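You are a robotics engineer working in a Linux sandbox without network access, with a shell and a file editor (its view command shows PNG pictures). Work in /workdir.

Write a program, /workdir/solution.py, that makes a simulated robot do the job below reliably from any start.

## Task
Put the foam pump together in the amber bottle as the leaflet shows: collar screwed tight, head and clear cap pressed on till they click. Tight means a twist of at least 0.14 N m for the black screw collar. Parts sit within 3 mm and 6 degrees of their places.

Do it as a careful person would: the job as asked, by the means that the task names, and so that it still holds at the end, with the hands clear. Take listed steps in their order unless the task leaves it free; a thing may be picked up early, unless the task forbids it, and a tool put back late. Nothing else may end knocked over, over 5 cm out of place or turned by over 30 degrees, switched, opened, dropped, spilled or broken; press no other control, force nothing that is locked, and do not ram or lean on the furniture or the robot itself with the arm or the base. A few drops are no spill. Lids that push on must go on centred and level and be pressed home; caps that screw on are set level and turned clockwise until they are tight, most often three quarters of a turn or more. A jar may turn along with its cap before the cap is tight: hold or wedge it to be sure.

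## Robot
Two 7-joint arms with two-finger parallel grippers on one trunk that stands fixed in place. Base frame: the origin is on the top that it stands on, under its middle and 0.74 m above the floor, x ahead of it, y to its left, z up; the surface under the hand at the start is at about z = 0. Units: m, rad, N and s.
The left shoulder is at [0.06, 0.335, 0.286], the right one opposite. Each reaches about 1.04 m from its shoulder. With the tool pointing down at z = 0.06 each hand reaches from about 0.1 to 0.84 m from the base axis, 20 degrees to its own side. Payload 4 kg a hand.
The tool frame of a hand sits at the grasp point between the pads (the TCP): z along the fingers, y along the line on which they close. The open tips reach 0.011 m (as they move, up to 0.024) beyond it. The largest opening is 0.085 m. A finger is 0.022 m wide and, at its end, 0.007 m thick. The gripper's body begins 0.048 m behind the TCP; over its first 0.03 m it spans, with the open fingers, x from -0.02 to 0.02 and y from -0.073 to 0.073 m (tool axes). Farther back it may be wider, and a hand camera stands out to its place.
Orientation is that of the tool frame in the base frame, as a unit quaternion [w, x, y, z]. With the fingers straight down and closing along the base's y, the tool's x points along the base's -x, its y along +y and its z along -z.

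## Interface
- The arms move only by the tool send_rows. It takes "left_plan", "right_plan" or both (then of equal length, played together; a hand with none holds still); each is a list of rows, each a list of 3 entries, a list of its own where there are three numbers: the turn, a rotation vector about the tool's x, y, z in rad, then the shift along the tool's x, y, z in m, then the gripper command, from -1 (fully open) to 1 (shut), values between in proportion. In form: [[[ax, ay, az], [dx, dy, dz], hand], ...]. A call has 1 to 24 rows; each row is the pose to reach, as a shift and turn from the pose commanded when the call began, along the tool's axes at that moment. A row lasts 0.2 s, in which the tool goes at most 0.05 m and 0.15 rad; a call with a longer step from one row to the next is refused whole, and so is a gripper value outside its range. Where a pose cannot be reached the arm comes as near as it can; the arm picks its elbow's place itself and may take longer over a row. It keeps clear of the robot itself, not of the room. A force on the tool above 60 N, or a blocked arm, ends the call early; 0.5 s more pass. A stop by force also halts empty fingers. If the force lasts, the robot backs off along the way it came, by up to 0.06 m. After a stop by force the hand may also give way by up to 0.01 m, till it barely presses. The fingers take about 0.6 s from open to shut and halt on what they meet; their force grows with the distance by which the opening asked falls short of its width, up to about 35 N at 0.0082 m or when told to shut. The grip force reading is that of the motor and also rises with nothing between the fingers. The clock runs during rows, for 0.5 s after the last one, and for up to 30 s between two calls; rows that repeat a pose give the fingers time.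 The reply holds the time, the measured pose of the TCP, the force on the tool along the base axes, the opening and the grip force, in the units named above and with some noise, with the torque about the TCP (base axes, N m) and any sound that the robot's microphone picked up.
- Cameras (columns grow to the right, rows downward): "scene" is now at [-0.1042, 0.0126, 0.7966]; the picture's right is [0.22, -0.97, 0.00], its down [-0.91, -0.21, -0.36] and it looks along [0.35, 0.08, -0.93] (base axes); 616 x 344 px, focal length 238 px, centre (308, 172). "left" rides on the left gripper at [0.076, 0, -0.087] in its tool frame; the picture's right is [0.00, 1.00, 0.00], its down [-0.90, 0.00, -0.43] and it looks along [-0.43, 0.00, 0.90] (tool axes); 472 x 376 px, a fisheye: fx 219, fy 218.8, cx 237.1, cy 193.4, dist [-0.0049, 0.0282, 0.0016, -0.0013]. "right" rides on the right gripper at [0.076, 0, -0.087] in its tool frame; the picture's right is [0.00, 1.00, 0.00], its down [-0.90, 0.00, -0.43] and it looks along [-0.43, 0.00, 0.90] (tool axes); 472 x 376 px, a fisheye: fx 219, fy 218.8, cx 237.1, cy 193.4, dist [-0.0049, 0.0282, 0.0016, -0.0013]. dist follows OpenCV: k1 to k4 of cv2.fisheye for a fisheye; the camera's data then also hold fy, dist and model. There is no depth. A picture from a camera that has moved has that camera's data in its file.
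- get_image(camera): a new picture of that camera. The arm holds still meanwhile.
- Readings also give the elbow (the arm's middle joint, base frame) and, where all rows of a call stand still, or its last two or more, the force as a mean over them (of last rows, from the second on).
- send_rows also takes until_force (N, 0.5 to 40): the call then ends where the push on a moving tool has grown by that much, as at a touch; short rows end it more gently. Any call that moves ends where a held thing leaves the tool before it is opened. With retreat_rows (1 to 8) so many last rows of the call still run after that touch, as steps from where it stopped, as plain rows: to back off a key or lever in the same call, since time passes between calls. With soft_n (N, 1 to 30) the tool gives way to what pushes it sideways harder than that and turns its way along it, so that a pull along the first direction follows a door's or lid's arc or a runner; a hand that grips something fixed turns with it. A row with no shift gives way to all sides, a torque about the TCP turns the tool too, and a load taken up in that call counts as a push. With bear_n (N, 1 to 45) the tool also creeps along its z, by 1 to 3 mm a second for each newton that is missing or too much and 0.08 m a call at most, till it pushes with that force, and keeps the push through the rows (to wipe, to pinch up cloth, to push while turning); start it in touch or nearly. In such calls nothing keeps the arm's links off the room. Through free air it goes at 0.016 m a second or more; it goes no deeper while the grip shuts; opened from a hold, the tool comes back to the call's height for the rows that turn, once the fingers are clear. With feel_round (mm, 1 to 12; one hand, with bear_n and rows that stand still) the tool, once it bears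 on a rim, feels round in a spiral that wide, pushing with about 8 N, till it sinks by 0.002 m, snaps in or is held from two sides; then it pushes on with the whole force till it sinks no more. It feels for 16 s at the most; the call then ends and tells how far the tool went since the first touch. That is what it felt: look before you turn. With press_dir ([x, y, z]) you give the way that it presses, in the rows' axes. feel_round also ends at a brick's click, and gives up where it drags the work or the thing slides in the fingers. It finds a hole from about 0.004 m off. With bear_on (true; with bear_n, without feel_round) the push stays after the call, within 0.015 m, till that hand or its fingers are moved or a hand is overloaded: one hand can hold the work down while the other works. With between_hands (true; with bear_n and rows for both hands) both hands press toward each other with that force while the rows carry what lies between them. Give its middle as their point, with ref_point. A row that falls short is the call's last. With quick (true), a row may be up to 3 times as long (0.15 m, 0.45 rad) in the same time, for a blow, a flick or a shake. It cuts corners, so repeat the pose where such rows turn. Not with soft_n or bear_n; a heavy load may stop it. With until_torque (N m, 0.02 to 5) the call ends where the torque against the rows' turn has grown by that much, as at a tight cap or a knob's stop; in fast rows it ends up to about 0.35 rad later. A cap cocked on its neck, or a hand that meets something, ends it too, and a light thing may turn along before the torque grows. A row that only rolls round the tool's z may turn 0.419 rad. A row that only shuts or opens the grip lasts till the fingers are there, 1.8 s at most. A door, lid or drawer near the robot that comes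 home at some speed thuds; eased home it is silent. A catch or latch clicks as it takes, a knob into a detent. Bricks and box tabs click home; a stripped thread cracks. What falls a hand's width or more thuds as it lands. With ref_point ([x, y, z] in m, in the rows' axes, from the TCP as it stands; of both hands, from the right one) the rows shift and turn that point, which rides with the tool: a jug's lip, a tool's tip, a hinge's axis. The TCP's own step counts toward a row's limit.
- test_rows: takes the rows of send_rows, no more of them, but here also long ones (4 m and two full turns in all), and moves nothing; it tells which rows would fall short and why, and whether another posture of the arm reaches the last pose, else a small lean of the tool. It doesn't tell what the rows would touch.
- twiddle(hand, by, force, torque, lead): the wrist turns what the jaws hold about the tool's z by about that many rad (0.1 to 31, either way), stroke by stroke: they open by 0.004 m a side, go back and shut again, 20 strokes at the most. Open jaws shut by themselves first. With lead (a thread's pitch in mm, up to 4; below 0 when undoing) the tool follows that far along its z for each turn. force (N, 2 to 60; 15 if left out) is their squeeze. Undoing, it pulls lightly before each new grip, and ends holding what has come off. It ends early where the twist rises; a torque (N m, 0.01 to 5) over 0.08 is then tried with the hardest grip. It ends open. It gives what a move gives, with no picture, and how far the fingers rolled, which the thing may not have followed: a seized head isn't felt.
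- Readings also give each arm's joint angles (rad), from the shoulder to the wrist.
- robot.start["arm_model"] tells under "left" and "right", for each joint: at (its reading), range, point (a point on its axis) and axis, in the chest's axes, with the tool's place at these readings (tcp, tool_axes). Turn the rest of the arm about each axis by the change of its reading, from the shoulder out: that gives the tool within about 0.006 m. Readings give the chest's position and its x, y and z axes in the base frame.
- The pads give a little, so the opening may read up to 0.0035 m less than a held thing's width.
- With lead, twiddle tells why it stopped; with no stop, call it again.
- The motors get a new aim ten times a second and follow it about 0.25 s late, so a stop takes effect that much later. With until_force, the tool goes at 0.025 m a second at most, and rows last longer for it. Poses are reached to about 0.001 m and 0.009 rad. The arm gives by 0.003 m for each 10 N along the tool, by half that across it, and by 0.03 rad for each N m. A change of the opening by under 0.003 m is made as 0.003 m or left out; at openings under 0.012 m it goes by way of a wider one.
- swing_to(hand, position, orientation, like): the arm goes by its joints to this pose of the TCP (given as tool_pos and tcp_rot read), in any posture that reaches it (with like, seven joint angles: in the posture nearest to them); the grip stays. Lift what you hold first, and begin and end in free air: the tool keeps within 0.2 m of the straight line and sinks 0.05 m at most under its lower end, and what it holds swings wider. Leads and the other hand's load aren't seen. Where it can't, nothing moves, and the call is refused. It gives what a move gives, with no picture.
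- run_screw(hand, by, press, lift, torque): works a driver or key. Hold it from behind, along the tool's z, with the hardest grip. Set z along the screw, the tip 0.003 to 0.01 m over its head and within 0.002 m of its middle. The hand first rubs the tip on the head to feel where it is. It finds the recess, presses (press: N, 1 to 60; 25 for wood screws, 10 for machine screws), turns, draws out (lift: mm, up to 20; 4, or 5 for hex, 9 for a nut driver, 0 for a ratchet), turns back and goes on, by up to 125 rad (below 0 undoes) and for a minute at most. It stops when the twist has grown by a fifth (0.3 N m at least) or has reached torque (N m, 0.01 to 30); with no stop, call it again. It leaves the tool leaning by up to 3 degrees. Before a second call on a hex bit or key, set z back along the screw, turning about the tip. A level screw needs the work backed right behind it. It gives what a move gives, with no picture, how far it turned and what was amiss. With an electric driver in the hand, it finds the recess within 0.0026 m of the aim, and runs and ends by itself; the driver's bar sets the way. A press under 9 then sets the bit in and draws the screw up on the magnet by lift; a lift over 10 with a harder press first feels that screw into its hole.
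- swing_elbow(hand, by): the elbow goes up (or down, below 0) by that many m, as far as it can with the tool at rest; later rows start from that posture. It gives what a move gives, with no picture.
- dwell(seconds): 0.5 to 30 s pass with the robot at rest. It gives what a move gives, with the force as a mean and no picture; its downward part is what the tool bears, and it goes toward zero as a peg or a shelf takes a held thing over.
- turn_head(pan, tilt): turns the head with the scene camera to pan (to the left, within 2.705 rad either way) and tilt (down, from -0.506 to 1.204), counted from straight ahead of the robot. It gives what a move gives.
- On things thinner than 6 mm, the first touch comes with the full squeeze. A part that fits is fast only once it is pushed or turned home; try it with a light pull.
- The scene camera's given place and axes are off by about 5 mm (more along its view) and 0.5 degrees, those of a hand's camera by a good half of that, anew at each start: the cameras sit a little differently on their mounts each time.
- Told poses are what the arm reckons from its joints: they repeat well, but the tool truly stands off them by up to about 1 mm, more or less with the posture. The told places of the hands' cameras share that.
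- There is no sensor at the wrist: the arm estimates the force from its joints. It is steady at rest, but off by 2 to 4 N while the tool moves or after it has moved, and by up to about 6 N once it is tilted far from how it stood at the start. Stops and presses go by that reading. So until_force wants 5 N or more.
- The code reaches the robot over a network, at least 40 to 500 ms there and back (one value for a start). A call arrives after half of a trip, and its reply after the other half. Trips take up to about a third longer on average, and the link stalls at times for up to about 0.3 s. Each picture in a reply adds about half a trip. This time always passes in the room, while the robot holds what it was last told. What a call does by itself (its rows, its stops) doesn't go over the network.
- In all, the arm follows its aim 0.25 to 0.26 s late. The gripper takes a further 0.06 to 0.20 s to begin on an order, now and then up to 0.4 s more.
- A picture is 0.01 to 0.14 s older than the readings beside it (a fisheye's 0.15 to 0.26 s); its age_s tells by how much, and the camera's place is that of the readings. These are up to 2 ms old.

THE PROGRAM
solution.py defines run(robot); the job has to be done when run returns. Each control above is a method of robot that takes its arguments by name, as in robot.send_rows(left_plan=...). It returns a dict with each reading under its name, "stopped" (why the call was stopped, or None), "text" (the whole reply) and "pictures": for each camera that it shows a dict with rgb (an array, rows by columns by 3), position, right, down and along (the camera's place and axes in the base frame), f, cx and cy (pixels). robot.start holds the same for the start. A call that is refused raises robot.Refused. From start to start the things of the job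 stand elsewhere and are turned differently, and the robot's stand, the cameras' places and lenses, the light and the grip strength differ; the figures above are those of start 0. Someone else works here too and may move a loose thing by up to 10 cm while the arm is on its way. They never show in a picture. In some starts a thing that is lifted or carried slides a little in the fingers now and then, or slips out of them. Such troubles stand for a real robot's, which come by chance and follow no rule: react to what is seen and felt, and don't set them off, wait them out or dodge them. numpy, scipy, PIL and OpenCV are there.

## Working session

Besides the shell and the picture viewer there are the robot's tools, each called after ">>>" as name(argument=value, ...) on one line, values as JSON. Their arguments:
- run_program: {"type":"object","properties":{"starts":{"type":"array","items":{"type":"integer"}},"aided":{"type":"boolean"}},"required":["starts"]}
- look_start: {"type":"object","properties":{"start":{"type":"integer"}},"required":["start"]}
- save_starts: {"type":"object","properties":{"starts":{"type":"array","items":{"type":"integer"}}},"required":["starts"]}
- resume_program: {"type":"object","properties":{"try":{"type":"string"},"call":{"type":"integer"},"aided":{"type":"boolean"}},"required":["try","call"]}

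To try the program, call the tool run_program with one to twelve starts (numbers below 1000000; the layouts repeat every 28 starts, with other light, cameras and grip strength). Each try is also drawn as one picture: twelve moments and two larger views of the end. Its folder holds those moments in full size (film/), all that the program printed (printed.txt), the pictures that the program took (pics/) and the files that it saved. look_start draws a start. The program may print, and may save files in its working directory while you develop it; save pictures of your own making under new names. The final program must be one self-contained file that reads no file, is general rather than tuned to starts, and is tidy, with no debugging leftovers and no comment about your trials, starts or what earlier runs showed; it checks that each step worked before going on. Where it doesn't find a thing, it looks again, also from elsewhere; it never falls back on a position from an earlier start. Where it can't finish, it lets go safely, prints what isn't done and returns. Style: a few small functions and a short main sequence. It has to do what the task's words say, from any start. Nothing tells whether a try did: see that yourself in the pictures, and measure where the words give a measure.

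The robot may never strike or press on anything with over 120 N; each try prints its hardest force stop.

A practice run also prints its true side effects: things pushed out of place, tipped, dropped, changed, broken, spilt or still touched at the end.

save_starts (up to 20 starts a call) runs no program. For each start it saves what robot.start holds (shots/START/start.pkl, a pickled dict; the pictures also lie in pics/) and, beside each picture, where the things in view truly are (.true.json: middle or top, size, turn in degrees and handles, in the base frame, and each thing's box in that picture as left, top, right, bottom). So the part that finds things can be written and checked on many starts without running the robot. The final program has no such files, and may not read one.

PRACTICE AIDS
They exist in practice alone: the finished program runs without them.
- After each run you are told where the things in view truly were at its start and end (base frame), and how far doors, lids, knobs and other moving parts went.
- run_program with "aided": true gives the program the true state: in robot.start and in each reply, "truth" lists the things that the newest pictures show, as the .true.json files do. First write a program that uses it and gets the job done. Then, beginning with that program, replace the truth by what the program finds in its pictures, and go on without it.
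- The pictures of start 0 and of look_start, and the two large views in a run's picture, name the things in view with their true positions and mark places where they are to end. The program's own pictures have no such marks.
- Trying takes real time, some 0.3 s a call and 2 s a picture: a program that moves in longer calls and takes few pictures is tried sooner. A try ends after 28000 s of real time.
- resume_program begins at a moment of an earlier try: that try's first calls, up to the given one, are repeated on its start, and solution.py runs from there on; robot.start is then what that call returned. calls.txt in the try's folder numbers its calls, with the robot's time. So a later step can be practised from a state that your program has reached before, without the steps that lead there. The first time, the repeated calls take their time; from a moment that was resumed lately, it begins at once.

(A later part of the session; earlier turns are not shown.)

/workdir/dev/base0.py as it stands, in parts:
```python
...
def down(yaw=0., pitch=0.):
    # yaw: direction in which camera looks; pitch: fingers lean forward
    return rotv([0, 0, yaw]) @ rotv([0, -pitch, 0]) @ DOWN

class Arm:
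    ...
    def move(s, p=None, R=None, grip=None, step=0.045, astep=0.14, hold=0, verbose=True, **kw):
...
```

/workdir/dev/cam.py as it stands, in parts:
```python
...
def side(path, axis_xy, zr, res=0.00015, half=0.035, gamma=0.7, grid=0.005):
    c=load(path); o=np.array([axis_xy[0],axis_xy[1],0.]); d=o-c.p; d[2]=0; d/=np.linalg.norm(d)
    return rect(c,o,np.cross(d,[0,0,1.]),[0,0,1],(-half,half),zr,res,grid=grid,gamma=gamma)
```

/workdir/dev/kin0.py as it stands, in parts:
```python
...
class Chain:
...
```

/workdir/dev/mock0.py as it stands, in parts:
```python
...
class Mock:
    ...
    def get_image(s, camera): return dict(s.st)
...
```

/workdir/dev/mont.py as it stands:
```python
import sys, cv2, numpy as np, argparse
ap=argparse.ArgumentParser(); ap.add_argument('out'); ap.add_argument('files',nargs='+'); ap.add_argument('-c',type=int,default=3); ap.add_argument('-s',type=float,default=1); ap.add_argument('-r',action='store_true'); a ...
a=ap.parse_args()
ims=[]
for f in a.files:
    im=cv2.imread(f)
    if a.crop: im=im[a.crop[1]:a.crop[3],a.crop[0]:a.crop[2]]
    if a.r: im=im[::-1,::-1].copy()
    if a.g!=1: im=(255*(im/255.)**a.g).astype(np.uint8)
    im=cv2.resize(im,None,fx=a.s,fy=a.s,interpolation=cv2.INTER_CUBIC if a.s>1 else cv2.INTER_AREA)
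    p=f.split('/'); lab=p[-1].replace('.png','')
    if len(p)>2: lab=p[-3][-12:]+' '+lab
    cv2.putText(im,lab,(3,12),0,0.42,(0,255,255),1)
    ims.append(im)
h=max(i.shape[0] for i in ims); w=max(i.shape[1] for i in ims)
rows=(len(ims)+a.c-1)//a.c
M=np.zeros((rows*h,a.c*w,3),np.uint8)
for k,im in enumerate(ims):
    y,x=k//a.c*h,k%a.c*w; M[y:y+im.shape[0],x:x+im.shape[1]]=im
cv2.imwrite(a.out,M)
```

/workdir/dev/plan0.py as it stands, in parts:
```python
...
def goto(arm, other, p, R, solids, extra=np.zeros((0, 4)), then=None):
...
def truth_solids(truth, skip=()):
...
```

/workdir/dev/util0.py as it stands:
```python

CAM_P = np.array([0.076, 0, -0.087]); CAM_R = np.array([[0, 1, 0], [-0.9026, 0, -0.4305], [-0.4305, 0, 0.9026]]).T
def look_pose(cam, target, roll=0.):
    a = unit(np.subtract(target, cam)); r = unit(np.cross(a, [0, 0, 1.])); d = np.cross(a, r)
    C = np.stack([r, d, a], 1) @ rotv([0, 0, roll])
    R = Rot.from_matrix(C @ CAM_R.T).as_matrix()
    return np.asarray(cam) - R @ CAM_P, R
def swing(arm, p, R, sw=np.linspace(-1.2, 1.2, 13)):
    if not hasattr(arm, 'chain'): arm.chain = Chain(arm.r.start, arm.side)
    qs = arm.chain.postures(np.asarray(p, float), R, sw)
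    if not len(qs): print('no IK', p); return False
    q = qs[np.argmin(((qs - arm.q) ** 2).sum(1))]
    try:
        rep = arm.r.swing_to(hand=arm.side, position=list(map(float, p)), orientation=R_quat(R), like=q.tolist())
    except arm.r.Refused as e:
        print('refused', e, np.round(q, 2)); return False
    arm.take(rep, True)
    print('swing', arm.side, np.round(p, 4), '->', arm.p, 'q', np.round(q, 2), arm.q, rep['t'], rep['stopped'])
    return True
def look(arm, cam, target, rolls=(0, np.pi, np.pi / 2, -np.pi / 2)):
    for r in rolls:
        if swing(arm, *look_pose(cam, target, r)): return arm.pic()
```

```bash
cd /workdir; cut -c1-170 runs/009_start24/printed.txt | sed "s/ T \[.*\] w/ w/; s/q \[.*//; s/('amber bottle', \[0.199, 0.166, 0.057\], -102.0, 0)//" | sed -n '7,52p' | grep -v '^ \[\]'; cd runs/009_start24/pics; python3 /workdir/dev/mont.py /workdir/pics/b.png $(ls *_right.png | sed -n '2,4p') -c 3 -s 2.5 --crop 120 120 360 320; cd /workdir;  cat > dev/t.py <<'EOF'
import sys,glob; sys.path.insert(0,'dev')
from cam import *
F=sorted(glob.glob('runs/009_start24/pics/*_left.png'))
cv2.imwrite('pics/a.png',np.hstack([side(F[i],(0.199,0.166),(0.085,0.19),half=0.028) for i in (4,5,6,7,9)]))
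EOF
python3 dev/t.py
```

```text
right move [0.1123 0.015  0.096 ] -> [0.112  0.0152 0.0965] F [ 0.7 -2.9  4.6] w 0.0564 
right move [0.112 0.015 0.046] -> [0.1121 0.015  0.046 ] F [-1.  -0.6  2.8] w 0.0564 
right move [0.112 0.015 0.046] -> [0.1121 0.015  0.046 ] F [-1.1 -0.6  2.8] w 0.0384 
right move [0.1986 0.1664 0.146 ] -> [0.1992 0.1657 0.1457] F [ 1.9 -1.8  2.1] w 0.0384 
seal held []
right move [0.199 0.166 0.136] -> [0.1983 0.1661 0.1353] F [-0.5 -0.8  2.3] w 0.0384 
down []
right move [0.199 0.166 0.136] -> [0.1984 0.1661 0.1354] F [-0.5 -0.9  2.2] w 0.0464 
released []
right move [ 0.1928 -0.1951  0.1972] -> [ 0.1921 -0.1951  0.1971] F [-0.9 -0.7  4.4] w 0.0504 
right move [ 0.192  -0.195   0.1472] -> [ 0.1922 -0.1948  0.1475] F [-0.8 -3.2  1.7] w 0.0504 
right move [ 0.192  -0.195   0.1472] -> [ 0.1923 -0.1949  0.1475] F [-0.8 -3.3  1.6] w 0.0276 
right move [0.1981 0.1657 0.27  ] -> [0.1986 0.1656 0.2699] F [ 2.  -2.4  3.5] w 0.0276 
barrel held [, ('pump barrel', [0.199, 0.166, 0.194], -90.0, 0)]
right move [0.1994 0.166  0.23  ] -> [0.1987 0.1661 0.2301] F [ 0.4 -1.2  2.7] w 0.0276 
barrel held [, ('pump barrel', [0.199, 0.166, 0.155], -90.0, 0)]
right move [0.1985 0.166  0.19  ] -> [0.1993 0.1659 0.1903] F [ 0.1 -1.1  2.5] w 0.0276 
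barrel held [, ('pump barrel', [0.199, 0.166, 0.115], -90.0, 0)]
right move [0.1995 0.1666 0.17  ] -> [0.1987 0.1668 0.1698] F [ 1.  -0.2  3.4] w 0.0276 
barrel held [, ('pump barrel', [0.199, 0.166, 0.094], -90.0, 0)]
right move [0.199  0.166  0.1352] -> [0.1993 0.1675 0.1397] F [ 0.8 -1.4  2.7] w 0.0276 
down [, ('pump barrel', [0.199, 0.167, 0.066], -89.0, 0)]
right move [0.1993 0.1675 0.1397] -> [0.1992 0.1666 0.1399] F [ 0.8 -1.3  2. ] w 0.0356 
released [, ('pump barrel', [0.199, 0.166, 0.066], -89.0, 0)]
right move [ 0.1128 -0.0536  0.1215] -> [ 0.113  -0.0545  0.1219] F [ 0.9 -2.7  3.1] w 0.0264 
right move [ 0.112  -0.055   0.0715] -> [ 0.1128 -0.0548  0.0723] F [-0.6 -1.6  3.2] w 0.0264 
right move [ 0.112  -0.055   0.0715] -> [ 0.1128 -0.0549  0.0721] F [-0.7 -1.5  3.3] w 0.0096 
right move [0.198  0.1657 0.2   ] -> [0.1988 0.1664 0.1996] F [ 0.7 -0.5  3.9] w 0.0096 
spring held [, ('pump barrel', [0.199, 0.166, 0.066], -89.0, 0), ('pump spring', [0.199, 0.166, 0.163], -94.0, 1)]
right move [0.1996 0.1663 0.18  ] -> [0.1997 0.1664 0.1802] F [ 0.6 -2.1  1.6] w 0.0096 
spring held [, ('pump barrel', [0.199, 0.166, 0.066], -89.0, 0), ('pump spring', [0.2, 0.166, 0.143], -94.0, 1)]
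right move [0.199  0.166  0.1535] -> [0.1993 0.1661 0.1533] F [ 0.6 -0.4  2.2] w 0.0096 
down [, ('pump barrel', [0.199, 0.166, 0.066], -89.0, 0), ('pump spring', [0.199, 0.166, 0.117], -94.0, 1)]
right move [0.199  0.166  0.1535] -> [0.1993 0.1661 0.1533] F [ 0.5 -0.4  2.2] w 0.0164 
released [, ('pump barrel', [0.199, 0.166, 0.066], -89.0, 0), ('pump spring', [0.199, 0.166, 0.089], -79.0, 0)]
left move [0.199 0.166 0.095] -> [0.1988 0.166  0.0951] F [ 0.4 -0.1  0.6] w 0.0852 
up [, ('pump barrel', [0.199, 0.166, 0.066], -89.0, 0), ('pump spring', [0.199, 0.166, 0.089], -79.0, 0)]
right move [0.1721 0.005  0.1215] -> [0.1722 0.0052 0.1219] F [-1.6 -3.1  1. ] w 0.0304 
right move [0.172  0.005  0.0715] -> [0.1716 0.0055 0.0718] F [0.2 1.1 1.7] w 0.0304 
right move [0.172  0.005  0.0715] -> [0.1725 0.0055 0.0718] F [0.6 0.2 1.8] w 0.014 
right move [0.1988 0.1661 0.21  ] -> [0.1991 0.1659 0.2097] F [-0.4 -1.2  2.8] w 0.014 
piston held [, ('pump barrel', [0.199, 0.166, 0.066], -89.0, 0), ('teal piston', [0.199, 0.166, 0.173], -25.0, 1)]
right move [0.1987 0.1658 0.195 ] -> [0.1992 0.1663 0.195 ] F [ 1.8 -0.1  1.7] w 0.014 
```

View /workdir/pics/a.png

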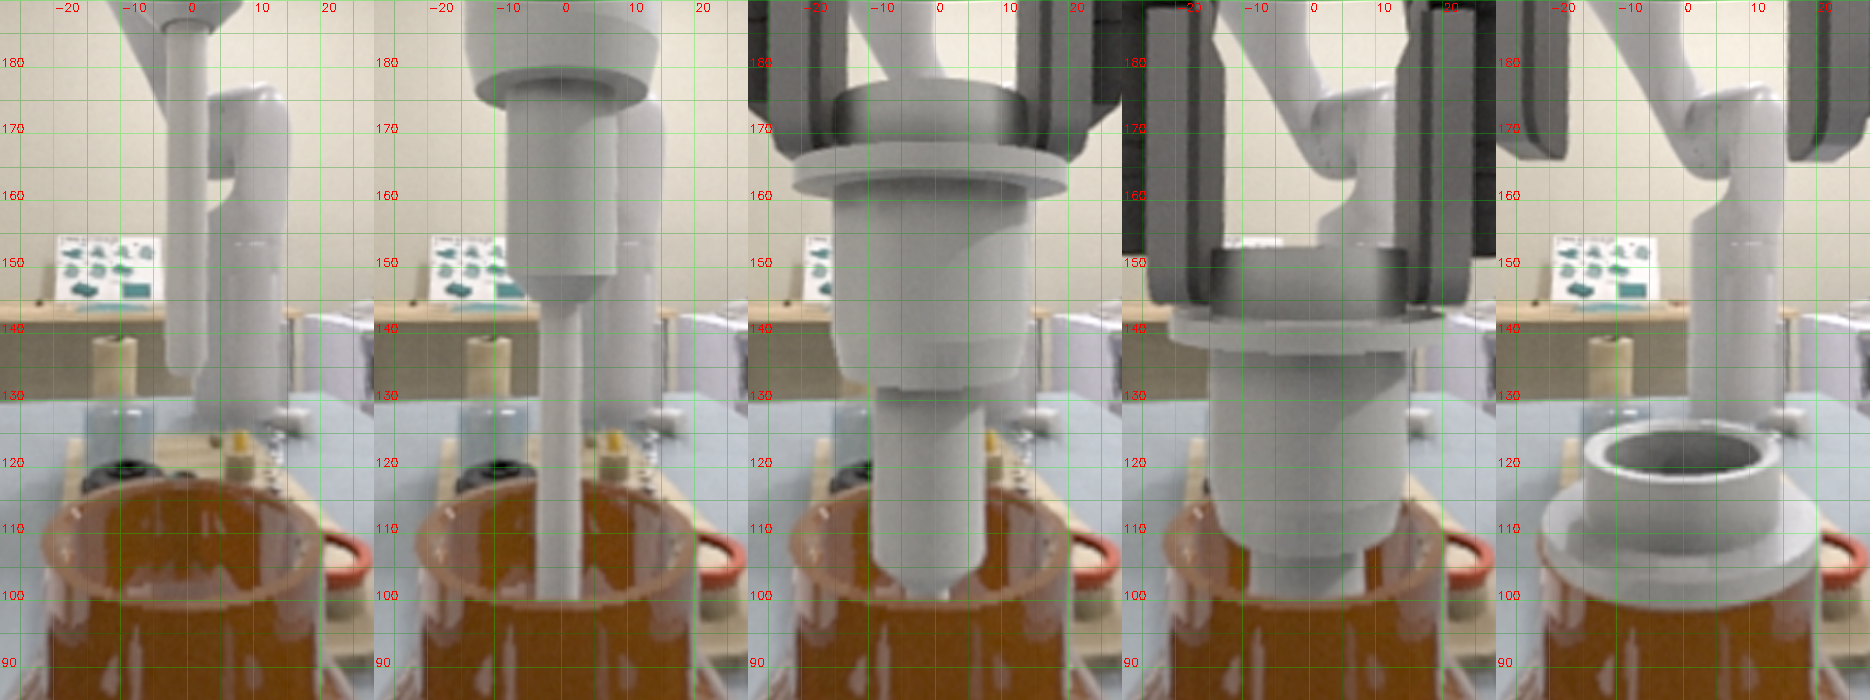

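View /workdir/pics/b.png

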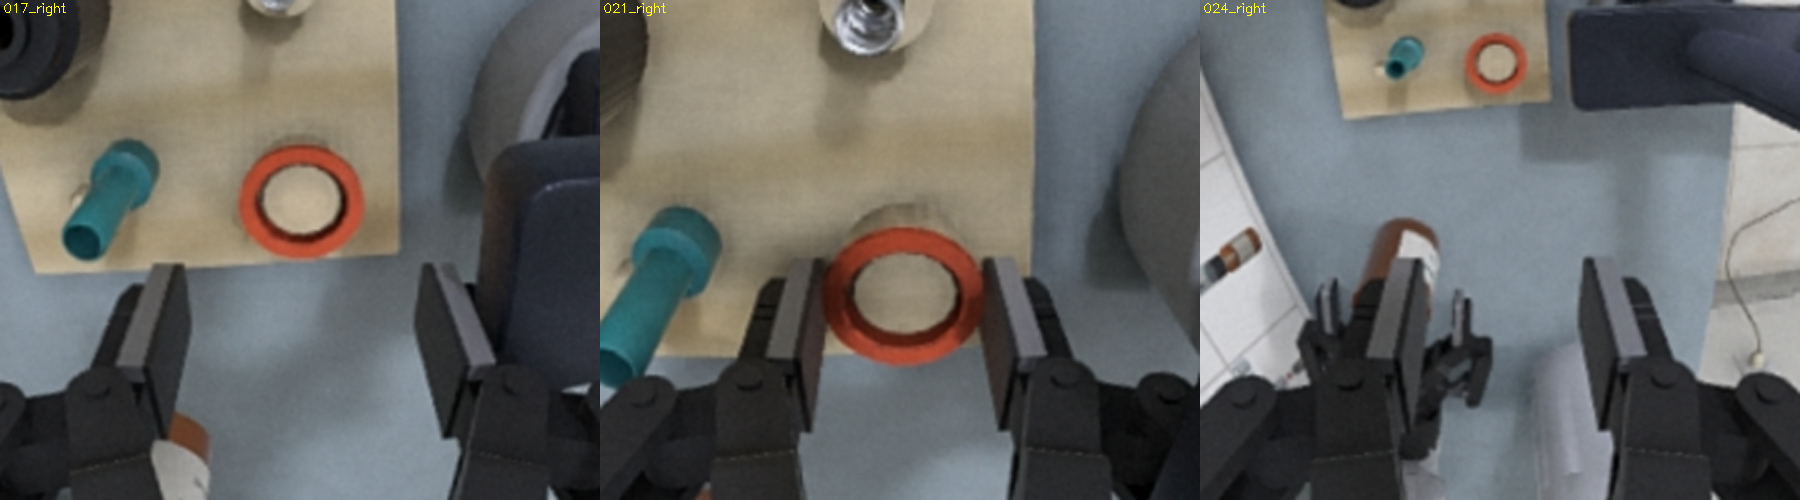

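```bash
cd /workdir
cat > dev/exp2.py <<'EOF'

def G(w): return 1 - 2 * w / 0.085
def run(robot):
    L = Arm(robot, 'left'); A = Arm(robot, 'right')
    for a in (L, A): a.chain = Chain(robot.start, a.side)
    T = {t['name']: t for t in robot.start['truth']}
    sol = truth_solids(T.values())
    def seal():
        rep = robot.get_image(camera='right')
        t = [t for t in rep['truth'] if t['name'] == 'neck seal'][0]
        print('   seal', t['centre'], t['size'], t['tilt'], 'w', rep['right_grip_width'], 'gf', rep['right_grasp_force'], 'tcp', rep['right_tool_pos'])
        return np.array(t['centre'])
    A.move(grip=G(0.05), hold=2)
    goto(A, L, [0.112, 0.015, 0.12], down(np.radians(180)), sol)
    for tip, w in [(0.0235, 0.038), (0.0235, 0.037), (0.0235, 0.036), (0.0235, 0.035), (0.021, 0.038), (0.021, 0.037), (0.021, 0.036), (0.025, 0.038), (0.025, 0.037), (0.025, 0.036)]:
        c = seal(); z = tip + 0.0225
        print('TEST', tip, w)
        A.move([c[0], c[1], z], hold=1, step=0.02, verbose=False)
        A.move(grip=G(w), hold=3, verbose=False); seal()
        A.move([c[0], c[1], z + 0.02], step=0.005, verbose=False); seal()
        A.move([c[0], c[1], z + 0.15], verbose=False); 
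        A.move([c[0], c[1], z + 0.02], verbose=False); seal()
        A.move([c[0], c[1], z], step=0.005, verbose=False)
        A.move(grip=G(0.05), hold=3, verbose=False)
        A.move([c[0], c[1], z + 0.02], verbose=False)
EOF
cat dev/base0.py dev/kin0.py dev/util0.py dev/plan0.py dev/exp2.py > solution.py
```

```text
(no output)
```

>>> run_program(starts=[24], aided=true)

```text
start 24: the program crashed; ended at 17 s after 4 calls; force stops 0; side effects: none; picture: runs/010_start24/film.png
truly, at the start (base frame, m): amber bottle middle [0.199, 0.166, 0.057], turned -102.0 degrees; neck seal middle [0.112, 0.015, 0.026], turned -90.0 degrees; pump barrel middle [0.192, -0.195, 0.072], turned -90.0 degrees; pump spring middle [0.112, -0.055, 0.035], turned -90.0 degrees; teal piston middle [0.172, 0.005, 0.035], turned -25.0 degrees; yellow gauze insert middle [0.112, -0.125, 0.031], turned -90.0 degrees; black screw collar middle [0.192, -0.055, 0.028], turned -90.0 degrees; white pump head middle [0.032, -0.241, 0.011], turned -141.0 degrees; clear dust cap middle [0.192, -0.125, 0.036], turned -90.0 degrees; leaflet middle [0.414, 0.129, 0.133], turned -81.0 degrees; pump drying board middle [0.152, -0.09, 0.047], turned -90.0 degrees
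truly, at the end (base frame, m): amber bottle middle [0.199, 0.166, 0.057], turned -102.0 degrees; neck seal middle [0.112, 0.015, 0.026], turned -90.0 degrees; pump barrel middle [0.192, -0.195, 0.072], turned -90.0 degrees; pump spring middle [0.112, -0.055, 0.035], turned -90.0 degrees; teal piston middle [0.172, 0.005, 0.035], turned -25.0 degrees; yellow gauze insert middle [0.112, -0.125, 0.031], turned -90.0 degrees; black screw collar middle [0.192, -0.055, 0.028], turned -90.0 degrees; white pump head middle [0.032, -0.241, 0.011], turned -141.0 degrees; clear dust cap middle [0.192, -0.125, 0.036], turned -90.0 degrees; pump drying board middle [0.152, -0.09, 0.047], turned -90.0 degrees; leaflet middle [0.414, 0.129, 0.133], turned -81.0 degrees
right move [ 0.4199 -0.1882  0.3376] -> [ 0.4199 -0.1882  0.3376] F [0.  0.1 0. ] T [-0.02  0.    0.  ] w 0.0504 q [-0.374  0.323 -1.018  1.534  0.276  1.436  2.484] t 1.4 None []
swing right [0.112 0.015 0.12 ] -> [0.112  0.0148 0.12  ] dq 0.04 [ 0.656  0.67  -1.121  2.073  0.785  0.909 -2.224] 15.7 None
Traceback (most recent call last):
  File "solution.py", line 246, in run
    c = seal(); z = tip + 0.0225
  File "solution.py", line 241, in seal
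    print('   seal', t['centre'], t['size'], t['tilt'], 'w', rep['right_grip_width'], 'gf', rep['right_grasp_force'], 'tcp', rep['right_tool_pos'])
                                                             ~~~^^^^^^^^^^^^^^^^^^^^
KeyError: 'right_grip_width'
```

```bash
cd /workdir; sed -i "s/'w', rep\['right_grip_width'\], 'gf', rep\['right_grasp_force'\], 'tcp', rep\['right_tool_pos'\]/'w', A.w, 'gf', A.rep['right_grasp_force'], 'tcp', A.p/" dev/exp2.py; cat dev/base0.py dev/kin0.py dev/util0.py dev/plan0.py dev/exp2.py > solution.py
```

```text
(no output)
```

>>> run_program(starts=[24], aided=true)

```text
start 24: the program ran to its end; ended at 134 s after 123 calls; force stops 3, the hardest at 60 N; side effects: fp spring is still touched; picture: runs/011_start24/film.png
truly, at the start (base frame, m): amber bottle middle [0.199, 0.166, 0.057], turned -102.0 degrees; neck seal middle [0.112, 0.015, 0.026], turned -90.0 degrees; pump barrel middle [0.192, -0.195, 0.072], turned -90.0 degrees; pump spring middle [0.112, -0.055, 0.035], turned -90.0 degrees; teal piston middle [0.172, 0.005, 0.035], turned -25.0 degrees; yellow gauze insert middle [0.112, -0.125, 0.031], turned -90.0 degrees; black screw collar middle [0.192, -0.055, 0.028], turned -90.0 degrees; white pump head middle [0.032, -0.241, 0.011], turned -141.0 degrees; clear dust cap middle [0.192, -0.125, 0.036], turned -90.0 degrees; leaflet middle [0.414, 0.129, 0.133], turned -81.0 degrees; pump drying board middle [0.152, -0.09, 0.047], turned -90.0 degrees
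truly, at the end (base frame, m): amber bottle middle [0.199, 0.166, 0.057], turned -102.0 degrees; neck seal middle [0.123, -0.012, 0.014], turned 41.0 degrees; pump barrel middle [0.204, -0.186, 0.072], turned -94.0 degrees; pump spring middle [0.135, -0.04, 0.035], turned -104.0 degrees; teal piston middle [0.193, 0.011, 0.035], turned -29.0 degrees; yellow gauze insert middle [0.129, -0.111, 0.031], turned -94.0 degrees; black screw collar middle [0.211, -0.049, 0.028], turned -93.0 degrees; white pump head middle [0.032, -0.241, 0.011], turned -141.0 degrees; clear dust cap middle [0.208, -0.116, 0.036], turned -94.0 degrees; pump drying board middle [0.172, -0.078, 0.047], turned -94.0 degrees; leaflet middle [0.414, 0.129, 0.133], turned -81.0 degrees
103, -0.029, 0.014] [0.04, 0.04, 0.009] 180 w 0.05 gf 0.0 tcp [ 0.1006 -0.0375  0.0653]
TEST 0.021 0.038
   seal [0.104, -0.028, 0.013] [0.04, 0.04, 0.009] 180 w 0.0396 gf 6.4 tcp [ 0.1013 -0.0335  0.0486]
   seal [0.106, -0.024, 0.014] [0.04, 0.04, 0.009] 180 w 0.038 gf 0.1 tcp [ 0.1033 -0.0296  0.0628]
   seal [0.106, -0.024, 0.014] [0.04, 0.04, 0.009] 180 w 0.0412 gf 0.3 tcp [ 0.1039 -0.028   0.0829]
   seal [0.106, -0.024, 0.014] [0.04, 0.04, 0.009] 180 w 0.05 gf 0.1 tcp [ 0.1027 -0.0285  0.0627]
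TEST 0.021 0.037
   seal [0.107, -0.024, 0.013] [0.04, 0.04, 0.009] 180 w 0.0384 gf 7.1 tcp [ 0.1049 -0.0271  0.0484]
   seal [0.109, -0.019, 0.014] [0.04, 0.04, 0.009] 180 w 0.0372 gf 0.1 tcp [ 0.1064 -0.0237  0.063 ]
   seal [0.109, -0.019, 0.014] [0.04, 0.04, 0.009] 180 w 0.0372 gf 0.4 tcp [ 0.1064 -0.023   0.0828]
   seal [0.109, -0.019, 0.014] [0.04, 0.04, 0.009] 180 w 0.05 gf 0.0 tcp [ 0.1061 -0.0238  0.0627]
TEST 0.021 0.036
   seal [0.111, -0.016, 0.013] [0.04, 0.04, 0.009] 180 w 0.0376 gf 6.4 tcp [ 0.1082 -0.0213  0.0483]
   seal [0.112, -0.016, 0.014] [0.04, 0.04, 0.009] 180 w 0.036 gf 0.1 tcp [ 0.1098 -0.0191  0.0627]
   seal [0.112, -0.016, 0.014] [0.04, 0.04, 0.009] 180 w 0.0376 gf 0.0 tcp [ 0.1089 -0.0201  0.0694]
   seal [0.112, -0.016, 0.014] [0.04, 0.04, 0.009] 180 w 0.05 gf 0.0 tcp [ 0.1091 -0.0191  0.0626]
TEST 0.025 0.038
   seal [0.116, -0.015, 0.013] [0.04, 0.04, 0.009] 180 w 0.0384 gf 1.7 tcp [ 0.1129 -0.016   0.0486]
   seal [0.116, -0.015, 0.014] [0.04, 0.04, 0.009] 180 w 0.038 gf 0.0 tcp [ 0.1126 -0.0161  0.0665]
   seal [0.116, -0.015, 0.014] [0.04, 0.04, 0.009] 180 w 0.038 gf 0.0 tcp [ 0.1125 -0.0162  0.0663]
   seal [0.116, -0.015, 0.014] [0.04, 0.04, 0.009] 180 w 0.05 gf 0.1 tcp [ 0.1121 -0.016   0.067 ]
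TEST 0.025 0.037
   seal [0.119, -0.014, 0.013] [0.04, 0.04, 0.009] 180 w 0.0376 gf 1.9 tcp [ 0.1163 -0.0153  0.0489]
   seal [0.119, -0.014, 0.014] [0.04, 0.04, 0.009] 180 w 0.0372 gf 0.1 tcp [ 0.1163 -0.015   0.0668]
   seal [0.119, -0.014, 0.014] [0.04, 0.04, 0.009] 180 w 0.0372 gf 0.1 tcp [ 0.116  -0.0149  0.0659]
   seal [0.119, -0.014, 0.014] [0.04, 0.04, 0.009] 180 w 0.0504 gf 0.0 tcp [ 0.1165 -0.015   0.0671]
TEST 0.025 0.036
   seal [0.123, -0.012, 0.013] [0.04, 0.04, 0.009] 180 w 0.0368 gf 1.9 tcp [ 0.1198 -0.0151  0.0486]
   seal [0.123, -0.012, 0.014] [0.04, 0.04, 0.009] 180 w 0.0364 gf 0.1 tcp [ 0.1196 -0.0145  0.0667]
   seal [0.123, -0.012, 0.014] [0.04, 0.04, 0.009] 180 w 0.036 gf 0.0 tcp [ 0.1199 -0.0144  0.0666]
```

```bash
cd /workdir; cat runs/011_start24/printed.txt | cut -c1-120 | sed 's/\[0.04, 0.04, 0.009\]//' | head -24
```

```text
right move [ 0.4199 -0.1882  0.3376] -> [ 0.4199 -0.1882  0.3376] F [0.  0.1 0. ] T [-0.01  0.01  0.  ] w 0.0504 q [-0.3
swing right [0.112 0.015 0.12 ] -> [0.1126 0.0151 0.1201] dq 0.03 [ 0.663  0.665 -1.11   2.07   0.78   0.909 -2.218] 15.
   seal [0.112, 0.015, 0.026]  0 w 0.0504 gf 0.1 tcp [0.1126 0.015  0.1201]
TEST 0.0235 0.038
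   seal [0.112, 0.014, 0.026]  0 w 0.0384 gf 0.1 tcp [0.1114 0.0145 0.046 ]
   seal [0.113, 0.014, 0.026]  0 w 0.0384 gf 0.1 tcp [0.1122 0.0148 0.0659]
   seal [0.113, 0.014, 0.026]  0 w 0.0384 gf 0.1 tcp [0.1111 0.0151 0.0656]
   seal [0.108, -0.003, 0.036]  100 w 0.0504 gf 0.0 tcp [0.1118 0.0149 0.066 ]
TEST 0.0235 0.037
   seal [0.099, -0.011, 0.028]  108 w 0.0368 gf 1.4 tcp [ 0.1071 -0.002   0.0484]
   seal [0.099, -0.012, 0.029]  108 w 0.0364 gf 0.0 tcp [ 0.1079 -0.0033  0.0662]
   seal [0.099, -0.03, 0.014]  180 w 0.0364 gf 0.1 tcp [ 0.1076 -0.0035  0.0663]
   seal [0.099, -0.03, 0.014]  180 w 0.0504 gf 0.0 tcp [ 0.1078 -0.003   0.0659]
TEST 0.0235 0.036
   seal [0.099, -0.032, 0.013]  180 w 0.036 gf 1.3 tcp [ 0.0988 -0.0304  0.0495]
   seal [0.099, -0.032, 0.014]  180 w 0.0356 gf 0.1 tcp [ 0.0991 -0.0299  0.0661]
   seal [0.099, -0.032, 0.014]  180 w 0.0356 gf 0.0 tcp [ 0.0984 -0.03    0.0656]
   seal [0.1, -0.037, 0.014]  180 w 0.05 gf 0.0 tcp [ 0.0988 -0.0302  0.066 ]
TEST 0.0235 0.035
   seal [0.103, -0.029, 0.013]  180 w 0.036 gf 2.2 tcp [ 0.1002 -0.0376  0.0491]
   seal [0.103, -0.029, 0.014]  180 w 0.0352 gf 0.0 tcp [ 0.0999 -0.0368  0.0656]
   seal [0.103, -0.029, 0.014]  180 w 0.0352 gf 0.7 tcp [ 0.1007 -0.0359  0.0834]
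   seal [0.103, -0.029, 0.014]  180 w 0.05 gf 0.0 tcp [ 0.1006 -0.0375  0.0653]
TEST 0.021 0.038
```

```bash
cd /workdir; ls dev runs; wc -l dev/*.py
```

```text
dev:
base0.py
cam.py
exp1.py
exp2.py
kin0.py
mock0.py
mont.py
plan0.py
t.py
util0.py

runs:
003_start5
004_start0
005_start0
006_start24
007_start24
008_start24
009_start24
010_start24
011_start24
   44 dev/base0.py
   51 dev/cam.py
   56 dev/exp1.py
   25 dev/exp2.py
   56 dev/kin0.py
   29 dev/mock0.py
   20 dev/mont.py
  108 dev/plan0.py
    4 dev/t.py
   22 dev/util0.py
  415 total
```

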